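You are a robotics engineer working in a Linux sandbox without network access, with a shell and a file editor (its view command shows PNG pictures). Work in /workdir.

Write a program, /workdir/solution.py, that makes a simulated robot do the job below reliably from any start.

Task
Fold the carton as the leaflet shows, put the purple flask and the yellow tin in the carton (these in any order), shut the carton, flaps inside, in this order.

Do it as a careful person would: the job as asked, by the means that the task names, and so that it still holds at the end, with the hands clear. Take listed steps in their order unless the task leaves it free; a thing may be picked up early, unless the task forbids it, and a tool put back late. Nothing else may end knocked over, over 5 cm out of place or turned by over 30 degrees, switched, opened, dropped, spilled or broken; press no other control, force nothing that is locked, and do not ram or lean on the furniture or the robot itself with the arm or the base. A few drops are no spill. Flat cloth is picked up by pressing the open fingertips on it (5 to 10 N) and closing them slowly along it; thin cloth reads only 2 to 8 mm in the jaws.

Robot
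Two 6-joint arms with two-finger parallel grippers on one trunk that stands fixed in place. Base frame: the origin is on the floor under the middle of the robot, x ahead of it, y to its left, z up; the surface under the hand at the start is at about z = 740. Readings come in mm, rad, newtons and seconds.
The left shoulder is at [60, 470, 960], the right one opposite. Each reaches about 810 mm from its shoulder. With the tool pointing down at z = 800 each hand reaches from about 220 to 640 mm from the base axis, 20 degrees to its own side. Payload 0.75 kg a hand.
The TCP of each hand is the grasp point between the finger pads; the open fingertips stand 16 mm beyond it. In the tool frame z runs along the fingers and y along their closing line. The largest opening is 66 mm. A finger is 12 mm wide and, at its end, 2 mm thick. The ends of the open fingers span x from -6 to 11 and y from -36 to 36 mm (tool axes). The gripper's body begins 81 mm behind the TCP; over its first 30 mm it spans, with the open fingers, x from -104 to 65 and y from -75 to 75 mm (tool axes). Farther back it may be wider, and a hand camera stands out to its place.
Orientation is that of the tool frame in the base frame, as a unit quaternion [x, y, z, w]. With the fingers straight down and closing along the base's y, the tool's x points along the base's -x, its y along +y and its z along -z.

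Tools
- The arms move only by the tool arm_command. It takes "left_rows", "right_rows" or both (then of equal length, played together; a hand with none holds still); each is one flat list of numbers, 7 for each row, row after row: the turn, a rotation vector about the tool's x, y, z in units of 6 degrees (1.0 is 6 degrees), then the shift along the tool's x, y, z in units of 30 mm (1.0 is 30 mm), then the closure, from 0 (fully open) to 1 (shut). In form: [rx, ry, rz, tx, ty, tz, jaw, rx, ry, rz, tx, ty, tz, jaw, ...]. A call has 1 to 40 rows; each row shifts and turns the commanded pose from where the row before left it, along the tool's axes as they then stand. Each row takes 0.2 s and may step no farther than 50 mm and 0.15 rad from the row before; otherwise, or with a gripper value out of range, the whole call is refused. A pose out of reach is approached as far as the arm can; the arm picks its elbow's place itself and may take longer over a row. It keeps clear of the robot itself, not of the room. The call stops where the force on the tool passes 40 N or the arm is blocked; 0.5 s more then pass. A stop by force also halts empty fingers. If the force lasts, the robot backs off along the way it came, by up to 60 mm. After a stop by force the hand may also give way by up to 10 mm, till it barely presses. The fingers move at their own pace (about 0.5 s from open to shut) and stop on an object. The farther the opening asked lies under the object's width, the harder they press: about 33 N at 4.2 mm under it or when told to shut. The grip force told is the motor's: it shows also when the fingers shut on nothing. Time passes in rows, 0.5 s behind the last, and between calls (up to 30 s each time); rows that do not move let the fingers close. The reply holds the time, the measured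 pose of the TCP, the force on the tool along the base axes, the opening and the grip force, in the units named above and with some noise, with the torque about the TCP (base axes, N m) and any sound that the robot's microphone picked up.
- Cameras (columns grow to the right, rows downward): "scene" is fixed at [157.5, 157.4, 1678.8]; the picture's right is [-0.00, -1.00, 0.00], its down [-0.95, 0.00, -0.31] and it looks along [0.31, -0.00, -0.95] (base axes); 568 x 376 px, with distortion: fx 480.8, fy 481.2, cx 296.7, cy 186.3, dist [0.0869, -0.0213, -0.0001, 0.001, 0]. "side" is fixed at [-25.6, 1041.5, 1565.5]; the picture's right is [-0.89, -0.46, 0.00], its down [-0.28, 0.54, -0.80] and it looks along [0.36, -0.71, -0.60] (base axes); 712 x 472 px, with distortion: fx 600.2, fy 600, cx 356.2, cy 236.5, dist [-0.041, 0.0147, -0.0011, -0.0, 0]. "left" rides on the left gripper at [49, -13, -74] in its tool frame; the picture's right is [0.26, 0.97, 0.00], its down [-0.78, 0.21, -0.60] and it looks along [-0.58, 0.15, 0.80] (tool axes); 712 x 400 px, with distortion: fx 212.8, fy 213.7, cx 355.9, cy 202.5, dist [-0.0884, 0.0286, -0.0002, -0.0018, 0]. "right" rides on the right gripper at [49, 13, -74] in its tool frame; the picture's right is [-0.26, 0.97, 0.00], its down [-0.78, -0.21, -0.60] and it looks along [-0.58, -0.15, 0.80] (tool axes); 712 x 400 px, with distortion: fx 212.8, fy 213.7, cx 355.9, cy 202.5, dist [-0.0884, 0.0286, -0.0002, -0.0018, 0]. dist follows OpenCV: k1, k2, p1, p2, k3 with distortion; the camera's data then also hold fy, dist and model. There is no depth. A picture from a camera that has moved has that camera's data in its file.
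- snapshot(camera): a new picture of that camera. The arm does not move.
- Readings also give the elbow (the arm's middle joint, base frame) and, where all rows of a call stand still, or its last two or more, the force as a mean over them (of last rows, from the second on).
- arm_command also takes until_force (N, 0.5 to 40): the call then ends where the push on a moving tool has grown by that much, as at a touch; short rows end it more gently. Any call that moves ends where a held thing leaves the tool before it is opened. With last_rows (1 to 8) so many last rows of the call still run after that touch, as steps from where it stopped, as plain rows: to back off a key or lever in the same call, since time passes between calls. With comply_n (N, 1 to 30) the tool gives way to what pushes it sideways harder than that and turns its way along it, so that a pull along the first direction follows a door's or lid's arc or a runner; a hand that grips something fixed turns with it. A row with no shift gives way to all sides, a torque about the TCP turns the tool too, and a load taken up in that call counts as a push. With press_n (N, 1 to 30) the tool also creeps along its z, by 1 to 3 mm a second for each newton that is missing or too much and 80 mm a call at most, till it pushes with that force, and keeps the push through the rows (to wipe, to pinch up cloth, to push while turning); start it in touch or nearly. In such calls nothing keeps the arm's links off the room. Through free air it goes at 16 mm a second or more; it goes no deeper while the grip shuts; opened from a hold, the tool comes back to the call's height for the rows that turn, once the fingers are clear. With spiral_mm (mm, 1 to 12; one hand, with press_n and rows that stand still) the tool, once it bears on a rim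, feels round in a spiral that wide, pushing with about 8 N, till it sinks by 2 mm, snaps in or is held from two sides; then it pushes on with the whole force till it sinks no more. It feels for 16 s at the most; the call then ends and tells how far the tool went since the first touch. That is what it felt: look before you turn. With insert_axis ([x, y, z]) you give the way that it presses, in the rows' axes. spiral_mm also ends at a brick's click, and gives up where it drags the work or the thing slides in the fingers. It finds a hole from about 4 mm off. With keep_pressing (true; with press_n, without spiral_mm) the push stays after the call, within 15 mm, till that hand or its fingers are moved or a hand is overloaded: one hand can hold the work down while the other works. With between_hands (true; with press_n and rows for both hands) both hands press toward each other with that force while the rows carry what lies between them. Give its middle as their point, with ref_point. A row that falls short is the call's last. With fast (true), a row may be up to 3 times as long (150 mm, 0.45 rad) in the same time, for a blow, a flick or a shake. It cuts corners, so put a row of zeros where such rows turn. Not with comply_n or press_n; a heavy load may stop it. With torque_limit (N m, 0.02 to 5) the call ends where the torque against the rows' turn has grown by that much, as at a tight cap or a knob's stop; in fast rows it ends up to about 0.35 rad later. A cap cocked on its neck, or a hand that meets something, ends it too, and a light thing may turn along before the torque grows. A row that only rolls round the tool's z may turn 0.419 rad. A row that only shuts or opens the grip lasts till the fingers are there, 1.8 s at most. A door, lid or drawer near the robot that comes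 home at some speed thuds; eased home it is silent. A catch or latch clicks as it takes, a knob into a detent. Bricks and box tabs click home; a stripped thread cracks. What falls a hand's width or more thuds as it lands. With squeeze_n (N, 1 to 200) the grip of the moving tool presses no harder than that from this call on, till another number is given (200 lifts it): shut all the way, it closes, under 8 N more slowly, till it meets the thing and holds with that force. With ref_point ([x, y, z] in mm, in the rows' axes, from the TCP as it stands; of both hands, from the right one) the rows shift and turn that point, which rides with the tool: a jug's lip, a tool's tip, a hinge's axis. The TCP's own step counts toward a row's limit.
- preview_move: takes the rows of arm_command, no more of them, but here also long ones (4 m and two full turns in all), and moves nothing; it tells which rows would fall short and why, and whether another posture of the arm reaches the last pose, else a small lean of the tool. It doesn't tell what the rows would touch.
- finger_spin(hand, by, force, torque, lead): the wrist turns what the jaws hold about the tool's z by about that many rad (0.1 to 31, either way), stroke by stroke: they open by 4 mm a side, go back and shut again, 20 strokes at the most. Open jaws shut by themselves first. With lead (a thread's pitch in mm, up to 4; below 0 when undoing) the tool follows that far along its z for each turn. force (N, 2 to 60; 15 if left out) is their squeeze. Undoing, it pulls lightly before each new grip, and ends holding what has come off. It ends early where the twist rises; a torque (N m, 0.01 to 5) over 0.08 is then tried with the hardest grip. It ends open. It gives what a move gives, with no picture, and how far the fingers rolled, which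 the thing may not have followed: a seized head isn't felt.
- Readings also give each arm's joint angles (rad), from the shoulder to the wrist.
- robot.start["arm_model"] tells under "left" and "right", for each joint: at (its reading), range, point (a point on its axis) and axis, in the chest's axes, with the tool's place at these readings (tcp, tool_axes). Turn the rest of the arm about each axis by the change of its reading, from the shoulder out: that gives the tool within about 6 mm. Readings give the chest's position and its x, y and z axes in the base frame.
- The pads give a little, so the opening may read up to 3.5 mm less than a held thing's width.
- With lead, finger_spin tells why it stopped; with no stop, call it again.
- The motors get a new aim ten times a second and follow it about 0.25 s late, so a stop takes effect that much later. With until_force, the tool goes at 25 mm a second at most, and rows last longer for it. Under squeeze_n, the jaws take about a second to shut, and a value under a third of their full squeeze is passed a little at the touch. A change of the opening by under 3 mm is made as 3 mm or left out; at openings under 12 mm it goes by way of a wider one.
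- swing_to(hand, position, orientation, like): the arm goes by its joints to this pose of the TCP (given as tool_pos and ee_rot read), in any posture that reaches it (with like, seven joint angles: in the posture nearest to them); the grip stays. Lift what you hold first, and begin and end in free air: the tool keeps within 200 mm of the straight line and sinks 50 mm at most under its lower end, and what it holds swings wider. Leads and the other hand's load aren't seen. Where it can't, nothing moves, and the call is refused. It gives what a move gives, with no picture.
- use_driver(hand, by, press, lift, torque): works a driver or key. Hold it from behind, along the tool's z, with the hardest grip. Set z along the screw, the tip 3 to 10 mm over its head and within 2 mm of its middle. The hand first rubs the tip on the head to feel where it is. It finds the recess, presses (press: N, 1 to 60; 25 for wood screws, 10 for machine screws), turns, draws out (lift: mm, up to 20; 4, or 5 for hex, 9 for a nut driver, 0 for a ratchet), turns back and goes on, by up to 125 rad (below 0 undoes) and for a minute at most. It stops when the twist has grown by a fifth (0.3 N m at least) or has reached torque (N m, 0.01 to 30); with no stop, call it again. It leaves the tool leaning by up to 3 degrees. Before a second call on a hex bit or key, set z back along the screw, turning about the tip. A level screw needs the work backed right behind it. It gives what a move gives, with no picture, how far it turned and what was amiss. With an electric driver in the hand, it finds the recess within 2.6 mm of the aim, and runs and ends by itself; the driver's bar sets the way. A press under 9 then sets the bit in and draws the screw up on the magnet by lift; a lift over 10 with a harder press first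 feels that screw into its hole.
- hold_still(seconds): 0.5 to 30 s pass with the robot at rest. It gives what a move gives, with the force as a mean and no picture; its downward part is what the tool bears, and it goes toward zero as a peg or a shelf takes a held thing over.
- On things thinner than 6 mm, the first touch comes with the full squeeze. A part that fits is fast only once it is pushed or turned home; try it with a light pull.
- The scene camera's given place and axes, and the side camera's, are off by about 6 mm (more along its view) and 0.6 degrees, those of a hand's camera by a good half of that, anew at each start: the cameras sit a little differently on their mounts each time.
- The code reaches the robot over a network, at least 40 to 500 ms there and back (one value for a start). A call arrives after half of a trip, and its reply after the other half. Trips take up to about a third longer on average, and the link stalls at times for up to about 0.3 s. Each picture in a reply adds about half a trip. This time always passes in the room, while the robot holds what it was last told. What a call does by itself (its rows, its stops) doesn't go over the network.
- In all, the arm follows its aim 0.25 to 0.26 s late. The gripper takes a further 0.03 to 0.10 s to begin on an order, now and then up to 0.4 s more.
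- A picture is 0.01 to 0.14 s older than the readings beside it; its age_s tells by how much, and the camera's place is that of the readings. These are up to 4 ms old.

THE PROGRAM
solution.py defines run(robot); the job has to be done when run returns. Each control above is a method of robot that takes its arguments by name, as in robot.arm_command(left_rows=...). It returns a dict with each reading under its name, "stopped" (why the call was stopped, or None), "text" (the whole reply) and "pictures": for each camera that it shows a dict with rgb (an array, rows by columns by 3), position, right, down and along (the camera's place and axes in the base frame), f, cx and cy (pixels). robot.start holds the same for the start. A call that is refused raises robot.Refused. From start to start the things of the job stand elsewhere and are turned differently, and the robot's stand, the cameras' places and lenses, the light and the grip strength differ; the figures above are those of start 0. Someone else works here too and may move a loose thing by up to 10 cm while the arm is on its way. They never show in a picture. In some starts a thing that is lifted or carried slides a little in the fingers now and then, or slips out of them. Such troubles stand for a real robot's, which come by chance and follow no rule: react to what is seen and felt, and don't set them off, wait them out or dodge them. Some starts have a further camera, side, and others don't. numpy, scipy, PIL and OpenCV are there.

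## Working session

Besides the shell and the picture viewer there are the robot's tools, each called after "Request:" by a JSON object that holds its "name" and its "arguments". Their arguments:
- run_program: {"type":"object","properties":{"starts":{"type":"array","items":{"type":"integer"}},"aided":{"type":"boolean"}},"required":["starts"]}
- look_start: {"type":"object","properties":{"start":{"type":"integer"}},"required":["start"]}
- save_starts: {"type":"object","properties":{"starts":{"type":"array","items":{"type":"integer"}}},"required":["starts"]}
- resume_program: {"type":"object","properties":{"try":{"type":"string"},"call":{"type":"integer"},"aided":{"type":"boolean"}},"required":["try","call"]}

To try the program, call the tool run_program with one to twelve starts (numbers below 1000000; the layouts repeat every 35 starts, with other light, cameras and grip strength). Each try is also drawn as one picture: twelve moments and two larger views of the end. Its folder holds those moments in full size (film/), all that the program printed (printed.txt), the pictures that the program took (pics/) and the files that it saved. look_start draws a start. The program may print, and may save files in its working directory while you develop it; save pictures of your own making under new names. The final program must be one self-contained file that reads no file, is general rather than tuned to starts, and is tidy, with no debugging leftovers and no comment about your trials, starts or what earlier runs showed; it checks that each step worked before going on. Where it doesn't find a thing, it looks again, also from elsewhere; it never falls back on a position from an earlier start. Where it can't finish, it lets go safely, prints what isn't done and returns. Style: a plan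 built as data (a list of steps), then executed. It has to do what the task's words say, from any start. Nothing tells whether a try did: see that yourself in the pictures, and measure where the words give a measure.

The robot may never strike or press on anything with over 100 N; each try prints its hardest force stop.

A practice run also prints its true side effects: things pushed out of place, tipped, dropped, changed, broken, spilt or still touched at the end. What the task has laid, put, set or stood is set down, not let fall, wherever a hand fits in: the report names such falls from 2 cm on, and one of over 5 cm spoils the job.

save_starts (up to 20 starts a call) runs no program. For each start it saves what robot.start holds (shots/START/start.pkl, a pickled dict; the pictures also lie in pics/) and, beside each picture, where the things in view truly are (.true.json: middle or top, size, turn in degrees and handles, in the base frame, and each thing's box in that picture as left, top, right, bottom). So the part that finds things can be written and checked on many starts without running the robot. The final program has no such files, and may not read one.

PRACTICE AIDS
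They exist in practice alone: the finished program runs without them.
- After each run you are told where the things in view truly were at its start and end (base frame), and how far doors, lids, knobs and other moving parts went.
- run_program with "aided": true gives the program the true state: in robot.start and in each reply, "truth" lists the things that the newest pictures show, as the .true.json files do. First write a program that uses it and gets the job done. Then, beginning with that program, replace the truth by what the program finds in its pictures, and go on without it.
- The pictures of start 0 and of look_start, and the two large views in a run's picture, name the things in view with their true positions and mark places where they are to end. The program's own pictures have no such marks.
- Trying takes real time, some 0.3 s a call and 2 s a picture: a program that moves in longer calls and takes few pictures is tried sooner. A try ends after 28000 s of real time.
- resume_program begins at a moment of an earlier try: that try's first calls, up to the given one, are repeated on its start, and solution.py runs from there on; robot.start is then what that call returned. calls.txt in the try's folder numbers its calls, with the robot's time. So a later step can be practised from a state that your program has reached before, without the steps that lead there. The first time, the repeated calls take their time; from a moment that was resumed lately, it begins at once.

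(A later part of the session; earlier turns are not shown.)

```bash
cd /workdir; ls; wc -l src/*; awk '/STEP 14/,/END/' runs/087_start5/log.txt | cut -c1-220 | head -150
```

```text
__pycache__
dev
pics
runs
shots
solution.py
src
src_058
src_069
src_084b
start0
tmp
   84 src/1_base.py
   93 src/2_things.py
  222 src/3_vision.py
  247 src/4_arm.py
  141 src/5_eyes.py
  232 src/6_hands.py
  521 src/7_job.py
   65 src/8_plan.py
 1605 total
322 1011s STEP 14 loosen the back crease
323 1017s   r(0 -0 50) e(0 -0 -0) F(0 0 -1) o49.9/50   
324 1017s   look right (357.9 -22.5 0.6) err(6.9 -4.5 -0.4) 99/1 tw(0.5 -0.2 0.5)
325 1023s   l(1 293 51) e(1 0 0) F(1 -2 -1) o25.6/26 r(1 -0 4) e(1 -0 1) F(-2 -3 -19) o49.9/50   
326 1023s   look left (357.9 -23.7 0.7) err(6.9 -4.7 -0.3) 45/0 tw(-0.4 0.1 -0.2)
327 1027s   l(2 271 25) e(2 5 4) F(7 -15 -16) o1.8/0  flap=49 PEAK32
328 1034s   l(-0 162 175) e(-0 2 2) F(2 -0 2) o1.8/0  back=46 lid=12 flap=52 
329 1037s   held 
330 1042s   l(1 238 108) e(1 3 1) F(1 -5 -5) o1.8/0  carton=351,-21,741,0,0 back=24 lid=2 
331 1044s   l(1 238 108) e(1 3 1) F(2 -5 -5) o35.8/36  back=19 lid=0 
333 1058s   l(1 120 136) e(1 0 1) F(-0 -1 -1) o65.8/66   
334 1058s   look left (354.2 -23.5 0.1) err(4.2 -2.5 0.1) 70/0 tw(0.7 0.4 -0.6)
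334 1058s   measure back 18.0 true 19
335 1062s STEP 15 put the yellow tin in the carton
336 1062s   look scene (355.9 -27.6 -0.0) err(5.9 -6.6 -0.0) 659/0 tw(0.0 0.0 0.0)
336 1062s   spot scene carton (355.9 -27.6 -0.0) err(5.9 -6.6 -0.0)
336 1062s   spot scene yellow tin (541.0 -198.5 0.0) err(5.0 -5.5 -0.0)
337 1067s   r(1 -0 136) e(1 -0 1) F(-1 -1 0) o65.9/66   
338 1067s   look right (356.4 -26.5 0.1) err(6.4 -5.5 0.1) 165/3 tw(0.1 0.0 1.2)
339 1075s   r(186 -188 87) e(2 -0 0) F(-1 -0 -0) o65.9/66   
340 1075s   spot right yellow tin (538.5 -198.0 0.0) err(2.5 -5.0 -0.0)
341 1079s   r(185 -170 14) e(3 2 1) F(-3 -2 0) o50.7/0  ytin=539,-193,753,81,0 
342 1086s   r(-28 24 18) e(-1 -3 2) F(2 3 -5) o50.7/0  ytin=323,-2,756,81,1 
344 1097s   r(0 0 136) e(0 0 1) F(-0 -0 -0) o66.0/66   
345 1097s   look right (357.2 -24.7 0.1) err(6.2 -4.7 -0.9) 159/3 tw(0.0 -0.1 1.0)
345 1097s   spot right yellow tin (328.7 -0.7 0.1) err(4.7 0.3 -0.0)
346 1101s STEP 16 put the purple flask in the carton
347 1101s   look scene (357.0 -27.4 0.1) err(6.0 -7.4 -0.9) 654/0 tw(0.0 0.0 0.0)
347 1101s   spot scene carton (357.0 -27.4 0.1) err(6.0 -7.4 -0.9)
347 1101s   spot scene purple flask (544.0 59.5 -23.0) err(5.3 -6.3 -2.0)
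348 1107s   r(166 32 62) e(1 -3 -1) F(4 5 -3) o66.0/66   
349 1107s   spot right purple flask (547.5 63.0 -23.0) err(8.8 -2.8 -2.0)
349 1107s   >> Trouble with "put the purple flask in the carton": the right hand cannot reach [548.  63. 753.]
352 1111s   r(166 31 60) e(0 -1 -1) F(1 2 -0) o66.0/66   
354 1116s   look scene (357.1 -27.5 0.1) err(6.1 -7.5 -0.9) 647/0 tw(0.0 0.0 0.0)
354 1116s   spot scene carton (357.1 -27.5 0.1) err(6.1 -7.5 -0.9)
355 1116s   look scene (356.8 -27.4 0.1) err(5.8 -7.4 -0.9) 645/0 tw(0.0 0.0 0.0)
355 1116s   spot scene carton (356.8 -27.4 0.1) err(5.8 -7.4 -0.9)
355 1116s   spot scene purple flask (544.0 59.5 -23.0) err(5.3 -6.3 -2.0)
356 1122s   r(165 35 63) e(-0 -0 -0) F(-1 -1 1) o66.0/66   
357 1122s   spot right purple flask (547.5 61.5 -24.0) err(8.8 -4.3 -3.0)
358 1127s   r(190 92 15) e(-1 3 2) F(3 2 -3) o41.2/0   
359 1130s   r(128 12 15) e(3 0 2) F(-2 -2 -1) o41.2/0  carton=348,-21,741,-1,0 pflask=480,-3,753,2,1 
360 1138s    carton=344,-20,741,-2,0 ytin=320,-1,756,80,0 
361 1138s   spot scene purple flask (484.0 -21.5 2.0) err(3.6 -6.5 0.0)
362 1142s   r(-0 2 137) e(-0 2 2) F(-1 -1 -0) o66.0/66   
363 1142s   look right (353.1 -25.5 -1.5) err(9.1 -5.5 0.5) 160/4 tw(1.4 -0.4 1.5)
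364 1151s   r(134 -22 82) e(1 1 0) F(-1 -1 1) o66.0/66   
365 1151s   spot right purple flask (484.5 -19.5 0.0) err(4.1 -4.5 -2.0)
366 1156s   r(133 14 16) e(1 4 3) F(-1 -2 -1) o41.1/0   
367 1161s   r(28 -8 18) e(-2 2 2) F(1 -0 -4) o41.1/0  carton=336,-20,741,-5,0 pflask=376,-22,756,2,1 ytin=314,1,756,77,0 
369 1172s   r(-0 3 136) e(-0 3 1) F(0 -0 -2) o66.0/66  carton=343,-22,741,-3,0 ytin=319,-2,756,79,0 
370 1172s   look right (350.1 -25.5 -3.4) err(7.1 -3.5 -0.4) 156/1 tw(0.9 -0.2 1.5)
370 1172s   spot right purple flask (383.1 -37.5 -1.4) err(6.7 -2.5 -3.4)
371 1176s STEP 17 shut the carton, flaps inside
372 1183s   r(-85 -58 61) e(0 2 1) F(-2 -5 2) o24.0/24   
373 1183s   look right (347.5 -25.1 -4.3) err(4.5 -3.1 -1.3) 157/0 tw(0.4 0.8 0.3)
374 1185s    ! arm_command right hand out of reach, approached as far as the arm can: row 4 (row 4: the arm would meet the robot's body; short by 4.0 mm and 0.0 rad)
374 1185s   r(-80 -40 42) e(1 -20 20) F(35 110 -97) o24.0/24   
374 1185s   >> Trouble with "shut the carton, flaps inside": a move went out of reach
377 1189s   r(-80 -40 41) e(0 -0 -1) F(-1 -1 3) o34.2/34   
379 1195s   look scene (347.8 -28.9 -3.9) err(4.8 -6.9 -0.9) 639/0 tw(0.0 0.0 0.0)
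379 1195s   spot scene carton (347.8 -28.9 -3.9) err(4.8 -6.9 -0.9)
380 1200s   r(1 -17 137) e(1 3 2) F(-0 -1 -1) o66.0/66   
381 1200s   look right (349.2 -25.6 -4.0) err(6.2 -3.6 -1.0) 97/0 tw(0.3 0.1 2.0)
381 1200s   measure lid 0.0 true -1
381 1200s   measure flap 36.0 true 52?
381 1200s   measure far wing 103.5 true 101
381 1200s   measure near wing 94.5 true 96?
383 1212s   r(-85 -58 61) e(0 1 1) F(-1 -3 2) o23.7/24   
384 1212s   look right (347.8 -25.1 -4.4) err(4.8 -3.1 -1.4) 156/0 tw(0.3 0.8 0.4)
385 1214s    ! arm_command right hand out of reach, approached as far as the arm can: row 4 (row 4: the arm would meet the robot's body; short by 8.0 mm and 0.0 rad)
385 1214s   r(-81 -44 45) e(-0 -24 23) F(42 130 -113) o23.7/24   
385 1214s   >> Trouble with "shut the carton, flaps inside": a move went out of reach
388 1218s   r(-81 -44 45) e(0 0 -0) F(-1 -1 2) o34.7/34   
390 1224s   look scene (347.6 -29.6 -3.9) err(4.6 -7.6 -0.9) 628/2 tw(0.0 0.0 0.0)
390 1224s   spot scene carton (347.6 -29.6 -3.9) err(4.6 -7.6 -0.9)
391 1229s   r(-1 -18 137) e(-1 2 2) F(1 -0 -2) o65.7/66   
392 1229s   look right (349.2 -25.6 -4.0) err(6.2 -3.6 -1.0) 99/0 tw(0.3 0.0 2.0)
392 1229s   measure lid 0.0 true -1
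392 1229s   measure flap 31.5 true 52?
392 1229s   measure far wing 105.0 true 101
392 1229s   measure near wing 93.0 true 96?
394 1241s   r(-85 -59 60) e(0 0 0) F(-0 -1 1) o23.8/24   
395 1241s   look right (348.3 -24.9 -4.3) err(5.3 -2.9 -1.3) 157/0 tw(0.3 1.0 0.5)
396 1243s    ! arm_command right hand out of reach, approached as far as the arm can: row 4 (row 4: the arm would meet the robot's body; short by 7.0 mm and 0.0 rad)
396 1243s   r(-80 -43 43) e(0 -23 21) F(38 119 -105) o23.8/24   
396 1243s   >> Trouble with "shut the carton, flaps inside": a move went out of reach
399 1247s   r(-80 -42 43) e(0 0 -0) F(-0 -1 1) o34.8/34   
401 1254s   look scene (347.9 -29.5 -3.9) err(4.9 -7.5 -0.9) 598/0 tw(0.0 0.0 0.0)
401 1254s   spot scene carton (347.9 -29.5 -3.9) err(4.9 -7.5 -0.9)
402 1258s   r(-1 -18 137) e(-1 2 2) F(1 -0 -2) o65.8/66   
403 1258s   look right (349.1 -25.6 -4.0) err(6.1 -3.6 -1.0) 99/0 tw(0.3 -0.0 1.8)
403 1258s   measure lid 0.0 true -1
403 1258s   measure flap 30.0 true 52?
403 1258s   measure far wing 105.0 true 101
403 1258s   measure near wing 94.5 true 96?
405 1270s   r(-85 -59 60) e(0 0 0) F(-1 -2 1) o23.9/24   
406 1270s   look right (347.6 -25.0 -4.4) err(4.6 -3.0 -1.4) 154/0 tw(0.3 0.9 0.4)
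407 1272s    ! arm_command right hand out of reach, approached as far as the arm can: row 4 (row 4: the arm would meet the robot's body; short by 8.0 mm and 0.0 rad)
407 1272s   r(-81 -45 47) e(-0 -25 25) F(44 137 -119) o23.9/24   
407 1272s   >> Trouble with "shut the carton, flaps inside": a move went out of reach
410 1276s   r(-80 -44 47) e(0 1 1) F(-1 -2 1) o33.9/34   
412 1282s   look scene (347.7 -29.3 -4.0) err(4.7 -7.3 -1.0) 615/0 tw(0.0 0.0 0.0)
412 1282s   spot scene carton (347.7 -29.3 -4.0) err(4.7 -7.3 -1.0)
413 1287s   r(-0 -19 137) e(-0 1 2) F(-1 -2 1) o65.9/66   
414 1287s   look right (349.3 -25.9 -3.9) err(6.3 -3.9 -0.9) 95/0 tw(0.2 0.0 1.9)
414 1287s   measure lid 0.0 true -1
414 1287s   measure flap 30.0 true 52?
414 1287s   measure far wing 105.0 true 101
414 1287s   measure near wing 94.5 true 96?
416 1299s   r(-85 -60 60) e(-0 0 1) F(0 0 -1) o24.3/24   
417 1299s   look right (348.2 -24.9 -4.3) err(5.2 -2.9 -1.3) 153/0 tw(0.3 0.9 0.4)
418 1301s    ! arm_command right hand out of reach, approached as far as the arm can: row 4 (row 4: the arm would meet the robot's body; short by 7.0 mm and 0.0 rad)
418 1301s   r(-81 -43 44) e(-0 -23 22) F(40 122 -107) o24.3/24   
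418 1301s   >> Trouble with "shut the carton, flaps inside": a move went out of reach
418 1301s   >> FAILED 17 shut the carton, flaps inside
420 1308s   >> END carton=343,-22,741,-3,0 pflask=376,-23,756,2,0 ytin=319,-2,756,79,0 ffear=90 inner=97 top=82 back=18 nbear=89 nwing=96 fbear=89 fwing=101 nside=90 flap=52 fside=88 front=89 nfear=90
```

```bash
cd /workdir; cat src/7_job.py
```

```text
# ---------------------------------------------------------------- the job

# Where the carton may lie for some steps: how near to the robot, the areas that must be free (X from and to, Y from and
# to), and where wrists pass (the arm's side, 0 for the nearer one; X; Y; how far from its shoulder it may be there).
Station = namedtuple('Station', 'nearest areas wrists')
LID_AREAS = [(-70, 85, 0, 283), (-70, 110, 119, 245)]
FOR_FAR_SIDE = Station(295, LID_AREAS + [(-70, 122, -160, 120), (120, 150, -45, 45)], [(0, 109, 25, 555)])
FOR_EARS = Station(358, LID_AREAS + [(-70, 122, -160, 120), (-135, -70, -40, 40)],
                   [(0, 6, 25, 555), (1, 98, 172, 572), (-1, 98, -172, 572), (1, 0, 138, 555), (-1, 0, -138, 555)])
FOR_FRONT = Station(278, LID_AREAS + [(-70, 85, -175, 0), (-45, 45, -215, -175)], [(-1, 0, 2, 565), (1, 0, 66, 555)])
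FOR_LID = Station(350, LID_AREAS + [(-70, 85, -80, 0), (-120, 135, 175, 215), (-45, 45, 283, 400)],
                  [(1, 96, 195, 555), (1, 30, 88, 570), (1, 130, 153, 566), (-1, 0, -4, 555)])

SIDES = {'far': 1, 'near': -1}
BACK = Crease('back', 74 * Y, Y, 38)
GRIP = np.array([2.5, 0, 8])
WIDTH = {'yellow tin': 53, 'purple flask': 42}
BERTH = {'yellow tin': (-27, 27), 'purple flask': (30, -2)}

# Poses for calibration, by the left arm: the fingertips' place from the blank's middle, the lean, the camera's side.
POSES = [((0, 60, 140), X, 15, -X), ((-30, 90, 80), -Y, 35, -X), ((40, 40, 70), Y, 20, -X), ((60, 0, 90), X - Y, 30, Y - X),
         ((10, -40, 70), -Y, 38, Y), ((50, 70, 80), X, 20, Y), ((-30, 20, 110), -X, 10, Y), ((-10, 110, 90), X, 0, -X),
         ((-30, 60, 90), X, 0, -Y), ((50, 10, 70), X, 25, -Y), ((0, 100, 70), -Y, 18, -Y)]


def on_lid(back, slope, reach, inward=0.0):
    """A point by the lid, that far from its crease, when the back wall and the lid make these angles with the table."""
    along, across = BACK.axes(slope)
    return BACK.point + Z * HALF + BACK.width * BACK.axes(back)[0] + reach * along + inward * across


def on_flap(back, slope, flap, reach, inward=0.0):
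    along, across = BACK.axes(slope + flap)
    return on_lid(back, slope, 138) + reach * along + inward * across


class Job(Hands):
    """The steps. Each takes the work as it finds it, and raises Trouble unless it sees that it has done its part."""

    def survey(self):
        self.rig.anchor()
        self.find(self.eyes.carton, self.eyes.tin, self.eyes.flask)

    def calibrate(self):
        """Learns from pictures of the blank where the hands and the cameras really are."""
        eyes, sightings = self.eyes, []

        def from_above():
            view = eyes.fixed_view('scene')
            return fit(view, eyes.carton, self.frame, np.zeros((6, 6)), np.array([20, 20, 3]), steps=(1, 1, .5, .5)).frame

        before = from_above()
        for arm in self.rig.arms:
            mirror = np.array([1, arm.side, 1])
            for place, toward, tilt, camera in POSES:
                R, P = attitude(toward * mirror, tilt, camera * mirror), self.frame(0, 50, 0) + place * mirror
                P[0] = np.clip(P[0], 290, 440)
                while arm.stretch(P, R) > 560:
                    P += [-2, arm.side * 4, 0]
                if arm.posture(P - R @ TIP, R) is not None:
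                    arm.swing(P, R)
                    arm.wait(2)
                    sightings.append(eyes.sight(arm))
            self.park(arm)
            expect(sum(1 for s in sightings if s and s.arm is arm) > 4, f'the {arm.name} camera sees too little of the blank')
        expect(max(before.off(from_above())) < 2, 'the blank has been moved')
        eyes.carton.frame = calibrate(self.rig.arms, [s for s in sightings if s], self.frame)
        for camera, twist in eyes.twists.items():
            twist += fit(eyes.fixed_view(camera), eyes.carton, self.frame, np.diag([8] * 3 + [.012] * 3), np.zeros(3),
                         steps=(2, 2, 1, 1, .5)).twist

    def site(self, station, now):
        """The best place for the carton at a station, or the present one if that will do."""
        room = self.eyes.room
        cost = np.maximum(station.nearest - room.x, 0.0)
        for side, dx, dy, reach in station.wrists:
            own = side or np.where(room.y > 0, 1, -1)
            x, y = self.left.chain.point[1, :2]
            cost += np.maximum(np.hypot(room.x + dx - x, room.y + (dy if side else own * dy) - own * y) - reach, 0)
        own = Map((-152, 156), (-400, 404), room.pitch)
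        stencil = own.cover(station.areas, Frame(0, 0)).astype(np.float32) * room.pitch ** 2 / 200
        cost += cv2.filter2D(1.0 - self.eyes.free, -1, stencil, borderType=cv2.BORDER_REPLICATE)
        ease = cv2.GaussianBlur(cost, (0, 0), 1.6) + .02 * room.x + .004 * np.hypot(room.x - now.x, room.y - now.y)
        best = np.unravel_index(ease.argmin(), room.size)
        if abs(now.yaw) < 3 and sample(cost, room.cells(now.origin[None]))[0] < cost[best] + 4:
            return now
        return Frame(float(room.x[best]), float(room.y[best]))

    def work_zone(self, stations):
        """The room that the carton and the fingers will take up at these stations and between them."""
        room, carton, frame = self.eyes.room, self.eyes.carton, self.frame
        zone = np.zeros(room.size, bool)
        for station in stations:
            target = self.site(station, frame)
            zone |= room.cover(station.areas, target)
            for share in np.linspace(0, 1, 8):
                zone |= carton.draw(room.cells(frame.toward(target, share)(carton.shape()[:2])), room.size) > 0
            frame = target
        return zone

    def make_room(self, *stations):
        """Sets the tin and the flask aside where they are in the way."""
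        eyes = self.eyes
        for _ in range(4):
            eyes.chart(self.find(eyes.carton, eyes.tin, eyes.flask))
            zone = self.work_zone(stations)
            clear = eyes.room.clearance(zone)
            gaps = {item: sample(clear, eyes.room.cells(item.frame(item.shape()[0]))).min() for item in (eyes.tin, eyes.flask)}
            item = min(gaps, key=gaps.get)
            if gaps[item] > 6:
                return
            self.set_aside(item, zone)
        raise Trouble(f'the {item.name} stays in the way')

    def set_aside(self, item, zone):
        """Carries a thing to the nearest free spot from which the same hand can later take it to the carton."""
        room, other = self.eyes.room, self.eyes.flask if item is self.eyes.tin else self.eyes.tin
        taken = other.draw(room.cells(other.frame(other.shape()[:2])), room.size)
        clear = np.minimum(room.clearance(zone | ~self.eyes.free), room.clearance(taken > 0) - 20)
        if item is self.eyes.flask:
            clear = cv2.erode(clear, np.ones((1, 70 // room.pitch)))
        spots = {}
        for arm in self.rig.arms:
            stretch = arm.stretch(room.points(), attitude(-arm.side * Y, 24, arm.side * Y))
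            cost = np.maximum(WIDTH[item.name] / 2 + 18 - clear, 0) + np.maximum(stretch - 560, 0) + np.maximum(300 - room.x, 0)
            cost += .02 * np.hypot(room.x - item.frame.x, room.y - item.frame.y)
            spots[arm] = room.points(13).reshape(-1, 3)[cost.argmin()], 3 * cost.min()
        arm, tilt = self.pick_up(item, spots, 48)
        passed = np.linspace(item.frame.origin, spots[arm][0]) - other.frame.origin
        height = 10 if np.linalg.norm(passed, axis=1).min() > 120 else 34
        self.carry(arm, tilt, item, [arm.wish() + height * Z, spots[arm][0] + height * Z, spots[arm][0]])

    def grasps(self, item, targets, steepest):
        """The ways (arm, heading, tilt) to take a thing and to set it down at that arm's target, the easiest first."""
        other, found = self.eyes.flask if item is self.eyes.tin else self.eyes.tin, []
        P, rim = item.frame(0, 0, 13), other.frame(other.shape()[1])
        skews = [(turn, 0) for turn in range(0, 360, 15)] if item is self.eyes.tin else [
            (end + skew, abs(skew)) for end in (0, 180) for skew in (0, -11, 11, -22, 22)]
        for arm, (target, cost) in targets.items():
            for turn, skew in skews:
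                way = rot(Z, item.frame.yaw + turn) @ Y
                for tilt in range(12, steepest + 1, 6):
                    R, there = attitude(way, tilt, -way), attitude(-arm.side * Y, tilt, arm.side * Y)
                    low = [P + 40 * R[:, 1], P - 40 * R[:, 1]] + [P - 105 * way] * (tilt > 30)
                    crowded = min(np.linalg.norm((rim - point)[:, :2], axis=1).min() for point in low) < 18
                    if max(arm.stretch(P, R), np.max(arm.stretch(target, there))) < 572:
                        found.append((cost + tilt + 1.5 * skew + 60 * crowded + 8 * arm.side * way[1], arm, way, tilt, R))
        return ((arm, way, tilt) for _, arm, way, tilt, R in sorted(found, key=lambda grasp: grasp[0])
                if arm.posture(P - R @ GRIP, R) is not None)

    def pick_up(self, item, targets, steepest):
        """Takes hold of a thing after a look from close by; gives the arm and the hand's tilt."""
        for _ in range(3):
            arm, way, tilt = next(self.grasps(item, targets, steepest), (None,) * 3)
            expect(arm, f'the {item.name} is out of reach')
            R, planned = attitude(way, tilt, -way), item.frame
            arm.swing(planned(0, 0, 130) - 50 * way, R, GRIP)
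            arm.to(planned(0, 0, 13) - 75 * R[:, 2])
            arm.wait(2)
            expect(self.eyes.spot(self.eyes.hand_view(arm), item, planned, 110), f'the {item.name} has gone')
            shift, turn = planned.off(item.frame)
            if shift < 20 and (item is self.eyes.tin or turn < 15):
                break
            self.park(arm)
        else:
            raise Trouble(f'the {item.name} keeps moving')
        R = R if item is self.eyes.tin else rot(Z, item.frame.yaw - planned.yaw) @ R
        arm.to(item.frame(0, 0, 13) - 40 * R[:, 2], R)
        arm.to(item.frame(0, 0, 13), step=8)
        arm.wait(1)
        arm.to(gap=WIDTH[item.name], rows=4)
        arm.clench = 0
        arm.wait(3)
        self.rig.play()
        expect(abs(arm.opening - WIDTH[item.name] + 1) < 5, f'the {item.name} is not in the fingers')
        return arm, tilt

    def carry(self, arm, tilt, item, path):
        """Takes the held thing along a path, turning it along the carton on the second leg, and sets it down."""
        start = arm.wish()
        try:
            arm.to(path[0], step=8)
            arm.to(path[1], attitude(-arm.side * Y, tilt, arm.side * Y))
            for P in path[2:-1]:
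                arm.to(P)
            arm.to(path[-1] + 6 * Z, step=10)
            arm.to(path[-1], force=-2 * Z, step=3)
            self.rig.play(carrying=True)
            expect(arm.opening > WIDTH[item.name] - 6, f'the {item.name} has slipped out')
        except Trouble:
            self.rig.anchor()
            if arm.opening > WIDTH[item.name] - 6:
                self.rise(arm, 13 + 46)
                arm.to(start + 46 * Z)
                arm.to(start, step=8)
                self.rig.play(carrying=True)
            raise
        arm.clench = OPENING
        arm.to(gap=WIDTH[item.name] + 9, rows=3)
        arm.wait(2)
        self.rise(arm, 70)
        self.park(arm)

    def slide(self, station):
        """Slides and turns the carton to a station, under the fingertips of both hands."""
        walled = self.angles['front'] > 45
        for _ in range(7):
            goal, spots = self.site(station, self.frame), {}
            if goal is self.frame:
                return
            for arm, y in ((self.left, 200), (self.right, 20 if walled else -135)):
                spots[arm] = np.clip(360 - (self.frame(0, y, 0) + goal(0, y, 0))[0] / 2, -55, 55) * (not walled), y
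                self.hold(arm, spots[arm], tilt=26 if walled else 34, gap=12, press=10)
            start = before = self.frame
            shift, turn = start.off(goal)
            for share in np.linspace(0, 1, int(shift / 6 + turn / 2) + 3)[1:]:
                after = start.toward(goal, share)
                for arm, spot in spots.items():
                    arm.to(after(*spot, THICK), force=2.5 * unit(after(*spot, 0) - before(*spot, 0)) - 10 * Z)
                self.rig.align()
                before = after
            for arm in spots:
                arm.wait(2)
                self.rise(arm, 120)
            self.eyes.carton.frame = goal
            self.find(self.eyes.carton)
        raise Trouble('the carton does not slide to its place')

    def shortfall(self, outcome):
        """Looks at the creases that a step has to bend, and names those that rest short of their angle."""
        angles = self.inspect(*outcome)
        return ', '.join(f'the {name} rests at {angle:.0f} degrees'
                         for (name, least), angle in zip(outcome.least.items(), angles) if angle < least)

    def fold_side(self, where):
        s, arm = SIDES[where], self.nearer(self.frame.origin)
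        c, camera = Crease(where + ' side', np.array([81.5 * s, 25 * arm.side, 0]), s * X, 38), -arm.side * Y
        self.park(arm)
        self.hold(self.other(arm), (-20 * s, -25 * arm.side))
        self.lift_edge(arm, c, camera)
        self.overbend(arm, c, self.open_hand(c, camera), 143)
        self.angles.update({f'{where} {end} ear': -6 for end in ('front', 'back')})
        self.park(arm)

    def fold_ears(self, end):
        arm, names = self.left if end == 'back' else self.right, [f'{where} {end} ear' for where in SIDES]
        self.park(arm)
        self.hold(self.other(arm), (0, -5 * arm.side), tilt=40, gap=54)
        for name, s in zip(names, SIDES.values()):
            if self.angles[name] < 75:
                self.turn_ear(arm, s, 153 + 6 * (self.angles[name] > 45))
                self.angles[name] = 87
        self.park(arm)

    def curl_front(self):
        """Bends the inner wall and the strip that will be the front wall's top."""
        arm, c = self.right, Crease('top', -112 * Y, -Y, 42, 3.2)
        self.park(self.left)
        self.lift_edge(arm, c, -X, (45,) * 4)
        hand = self.shut_hand(arm, c, -X)
        self.hold(self.left, (0, -78), gap=30)
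        self.overbend(arm, c, hand, 120)
        self.park(arm, self.left)

    def astride(self, tilt, gap, way=-1):
        """The right hand's pose for the front wall, with the outer finger or the inner one as its point."""
        R = self.frame.R @ attitude(Y, tilt, -X)
        return R, fingertip(R, way * self.frame.R[:, 1], gap), gap

    def close_front(self):
        """Raises the front wall with one finger while the other rolls the inner wall over the ears."""
        arm, wall, hand = self.right, Crease('front', -74 * Y, -Y, 38), self.astride
        self.hold(self.left, (0, 40), gap=18)
        arm.swing(self.frame(0, -175, 110), *hand(40, OPENING))
        arm.to(self.frame(0, -165, 45))
        arm.wait(2)
        self.eyes.look(arm)
        f, self.rig.clicks = self.frame, 0
        arm.to(f(0, -130, 10), *hand(40, OPENING))
        arm.to(f(0, -120, 1), step=4)
        arm.to(f(0, -107, 1), force=f.R @ [0, 2, 0], step=4)
        for angle in range(20, 93, 8):
            depth = np.interp(angle, [20, 46], [12, 0])
            P = wall.outside(angle, np.interp(angle, [20, 46], [38, 26])) + depth * np.array([0, sin(44), -cos(44)])
            arm.to(f(P), *hand(np.interp(angle, [40, 92], [40, 58]), OPENING), force=f.R @ wall.axes(angle)[1] * angle / 15, step=5)
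        arm.to(f(0, -75.4, 28), *hand(58, 44), rows=3)
        self.rig.play(squeeze_n=14)
        expect(arm.lag()[2] < 8, 'the finger has caught on the front wall')
        for height, tilt, gap, push, down in ((28, 44, 37, 5, 2), (28, 26, 31, 3, 7), (27, 10, 29, 3, 9), (22, 0, 29, 3, 9),
                                              (16, -3, 29, 4, 7), (14, -3, 22, 4, 7), (12, -3, 17, 4, 5), (6, -3, 17, 3, 3)):
            arm.to(f(0, -75.4 + min(tilt, 0) * .5, height), *hand(tilt, gap), force=f.R @ [0, push, -down], rows=4)
            self.rig.play(squeeze_n=200)
        self.seat_tabs()

    def seat_tabs(self):
        """Squeezes the inner wall's foot outward with a fingertip till the tabs drop, and lets the wall go."""
        arm, f = self.right, self.frame
        for tilt in (-9, -13, -6):
            for gap in (17, 14, 11, 8, 11, 14):
                arm.clench = gap
                arm.to(f(0, -65.7, 6), *self.astride(tilt, max(gap, 12), 1), force=f.R @ [0, -2, -3], rows=2)
                arm.wait(4)
                self.rig.play()
            if self.rig.clicks >= 2:
                break
        arm.clench = OPENING
        for gap in (20, 30):
            arm.to(f(0, -79.5, 7), *self.astride(-6, gap), force=[0, 0, 0], rows=3)
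        arm.to(f(0, -85, 14))
        arm.to(f(0, -90, 70))
        self.angles.update(front=89, top=82, inner=96)
        self.park(arm, self.left)

    def press_front(self):
        """Presses on the front wall's top with both fingertips of the right hand."""
        arm, y = self.right, -69
        arm.swing(self.frame(0, y, 100), self.frame.R @ attitude(Y, 10, -Y), TIP, 60)
        arm.wait(2)
        self.eyes.look(arm)
        arm.to(self.frame(0, y, 48))
        arm.to(self.frame(0, y, 42), step=3)
        for force in (5, 10):
            arm.to(force=-force * Z)
            arm.wait(3)
        self.park(arm)
        self.rig.play()

    def lock_front(self):
        """Presses the tabs home into their slots; unless they have clicked, they are seated once more."""
        self.press_front()
        if self.rig.clicks < 2:
            self.hold(self.left, (0, 40), gap=18)
            self.right.swing(self.frame(0, -81, 100), *self.astride(-3, 34))
            self.right.wait(2)
            self.eyes.look(self.right)
            self.right.to(self.frame(0, -81, 6), step=10)
            self.right.to(self.frame(0, -77, 6), *self.astride(-3, 20), rows=4)
            self.seat_tabs()
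            self.press_front()
        expect(self.rig.clicks >= 2, 'the tabs have not clicked home')

    def fold_wing(self, where):
        s, arm = SIDES[where], self.left
        c = Crease(where + ' wing', np.array([77 * s, 195, 0]), s * X, 29.5)
        self.park(arm)
        self.hold(self.right, (0, 130), gap=44)
        self.lift_edge(arm, c, -Y, (4, 30, 30) * 2)
        self.overbend(arm, c, self.open_hand(c, -Y), 159)
        self.park(arm)

    def fold_flap(self):
        arm, c = self.left, Crease('flap', 250 * Y, Y, 30, 5)
        self.hold(self.right, (0, 130), gap=30)
        self.lift_edge(arm, c, -X)
        self.overbend(arm, c, self.shut_hand(arm, c, -X), 88)
        self.park(arm)

    def loosen_back(self):
        """Pulls the lid up by its flap, so that it stays off the table for a finger to get under it."""
        arm, flap = self.left, self.angles['flap']

        def pose(back, slope, reach=25):
            return self.frame(on_flap(back, slope, flap, reach)), self.frame.R @ attitude(-Y, 90 - flap - slope, -X)

        self.hold(self.right, (0, 0), gap=50)
        slope = self.angles['back'] + self.angles['lid']
        arm.swing(*pose(slope, slope, 110), [2.5, 0, 0], 26)
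        arm.to(*pose(slope, slope, 65))
        arm.wait(2)
        self.eyes.look(arm)
        arm.to(*pose(slope, slope), step=10)
        arm.to(gap=0)
        arm.wait(4)
        self.rig.play()
        for slope in np.arange(slope + 4, 61, 4):
            arm.to(*pose(.8 * slope, slope), force=self.frame.R @ BACK.axes(slope)[0] * np.interp(slope, [0, 20], [2, 5]), step=10)
        self.rig.pause(3)
        for slope in range(56, 27, -4):
            arm.to(*pose(.95 * slope, slope), force=[0, 0, 0], step=10)
        arm.wait(2)
        self.rig.play()
        arm.to(gap=36)
        arm.wait(3)
        self.rig.play()
        arm.to(*pose(.95 * slope, slope, 75))
        self.angles['back'] = 19
        self.park(arm)

    def stowed(self, item):
        """Tells whether a thing lies on the carton's floor, clear of where the lid's flap and wings go."""
        x, y, _ = self.frame.local(item.frame(item.shape()[0])).T
        return abs(x).max() < 71 and -61 < y.min() and y.max() < 68

    def stow(self, name):
        """Carries a thing over the far wall and sets it on the carton's floor."""
        item = self.eyes.tin if name == 'yellow tin' else self.eyes.flask

        def paths(shift=0):
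            x, y = BERTH[name] + shift * Y[:2]
            return {arm: (self.frame([(130, 65 * arm.side, 46), (x, y, 46), (x, y, THICK)]) + 13 * Z, 0) for arm in self.rig.arms}

        self.eyes.chart(self.find(self.eyes.carton, item))
        if not self.stowed(item):
            if not any(self.grasps(item, paths(), 24)):
                self.set_aside(item, self.work_zone([FOR_LID]))
                self.find(item)
            self.eyes.look(self.hover((0, 0)))
            self.park(*self.rig.arms)
            arm, tilt = self.pick_up(item, paths(), 24)
            cap_to_front = np.sign(arm.pose(arm.aim)[1][:, 2] @ item.frame.R[:, 1]) * arm.side * (item is self.eyes.flask)
            self.carry(arm, tilt, item, [arm.wish() + 36 * Z, *paths(8 * cap_to_front)[arm][0]])
        arm = self.hover((0, 0))
        seen = self.eyes.spot(self.eyes.look(arm), item, self.frame, 70)
        self.park(arm)
        expect(seen and self.stowed(item), f'the {name} does not lie on the floor of the carton')

    def raise_lid(self):
        """The right hand holds the near wall, leaning out of the flap's way, while the left one pushes the lid over."""
        left, right = self.rig.arms

        def pinch(back, lean=-7):
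            R = self.frame.R @ rot(Y, lean) @ attitude(Y, 46, -Y)
            return self.frame(-80.5, -20, 22) - back * R[:, 2], R

        right.swing(*pinch(130), TIP, 24)
        right.to(*pinch(55))
        right.wait(2)
        self.eyes.look(right, 'back')
        right.to(*pinch(0), step=8)
        right.wait(2)
        self.rig.play()
        right.to(gap=0)
        right.wait(4)
        right.to(force=-6 * Z)
        left.swing(self.frame(0, 320, 140), self.frame.R @ attitude(-Y, 46, -X), TIP, 0)
        f = self.frame
        left.to(f(0, 305, 70))
        left.to(f(0, 285, 20))
        self.rig.play()
        for slope in range(14, 147, 6):
            lag = max(67 - slope, 0)
            left.to(f(on_lid(min(.85 * slope, 90), slope, 138 - 18 * cos(lag), -HALF - 2 - 18 * sin(lag))), step=14)
        self.rig.pause(4)
        right.to(*pinch(0, 0), force=[0, 0, 0], rows=5)
        right.wait(1)
        self.rig.play()
        right.to(gap=24)
        right.wait(3)
        self.rig.play()
        right.to(*pinch(70), step=12)
        right.to(f(-60, -160, 70))
        self.rig.align()
        self.angles.update(back=90, lid=56)

    def tuck_flap(self):
        """The right hand bends the flap in and presses the lid down, the left one backing the carton."""
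        left, right = self.rig.arms
        first = np.clip(90 + self.angles['lid'], 162, 167)

        def hand(tilt, way):
            R = self.frame.R @ attitude(Y, tilt, -X)
            return R, fingertip(R, way * self.frame.R[:, 1], 24), 24

        left.swing(self.frame(on_lid(90, 146, 118, -HALF - 2)), self.frame.R @ attitude(-Y, 46, -X), TIP, 0)
        for slope in (152, 158, 162):
            left.to(self.frame(on_lid(90, slope, 110, -HALF - 2)), force=-2 * Z, step=5)
        self.angles.update(back=90, lid=first - 90)
        right.swing(self.frame(0, -140, 95), *hand(42, -1))
        right.wait(2)
        self.eyes.look(right, 'back')
        f, P = self.frame, on_flap(90, first, 50, 20, -HALF)
        right.to(f(P + [0, -10, 20]), *hand(42, -1))
        right.to(f(P), step=4)
        right.wait(2)
        self.rig.align()
        left.to(force=[0, 0, 0])
        for y, z in ((0, 110), (95, 75), (88, 32)):
            left.to(f(0, y, z))
        left.to(f(0, 75.4, 32), step=3)
        left.wait(2)
        self.rig.play()
        for flap in (58, 66, 74, 82, 90, 98, 106):
            push = (flap - 50) * .12
            right.to(f(on_flap(90, first, flap, 20, -HALF)), force=f.R @ [0, push, 0], step=4)
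            left.to(force=f.R @ [0, -push, 0])
            self.rig.align()
        right.wait(3)
        self.rig.play()
        right.to(f(on_flap(90, 170, 104, 20, -HALF)), force=f.R @ [0, 5, -1], step=3)
        left.to(force=f.R @ [0, -5, 0])
        self.rig.play()
        expect(right.lag()[2] < 4, 'the flap has caught on the front wall')
        for slope, tilt in ((172, 30), (174, 20), (176, 10), (178, 5), (180, 0)):
            right.to(f(on_lid(90, slope, 124, -HALF)), *hand(tilt, 1), force=[0, 0, -2 - (slope - 172) * .7], step=3)
            left.to(force=[0, 0, 0])
            self.rig.align()
        self.rig.pause(3)
        left.to(f(0, 100, 40))
        self.angles.update(back=88, lid=92, flap=88)
        self.park(left, right)

    def shut(self):
        if self.angles['lid'] < 58:
            self.raise_lid()
        self.tuck_flap()
        self.rig.pause(4)

    def let_go(self):
        """Frees both hands, wherever they are, and takes them away."""
        self.rig.anchor()
        for arm in self.rig.arms:
            arm.clench = OPENING
            arm.to(gap=min(arm.opening + 10, OPENING), rows=4)
        self.rig.play(squeeze_n=200)
        self.rig.align()
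        for arm in self.rig.arms:
            self.rise(arm, 120)
        self.park(*self.rig.arms)
        self.rig.play()
```

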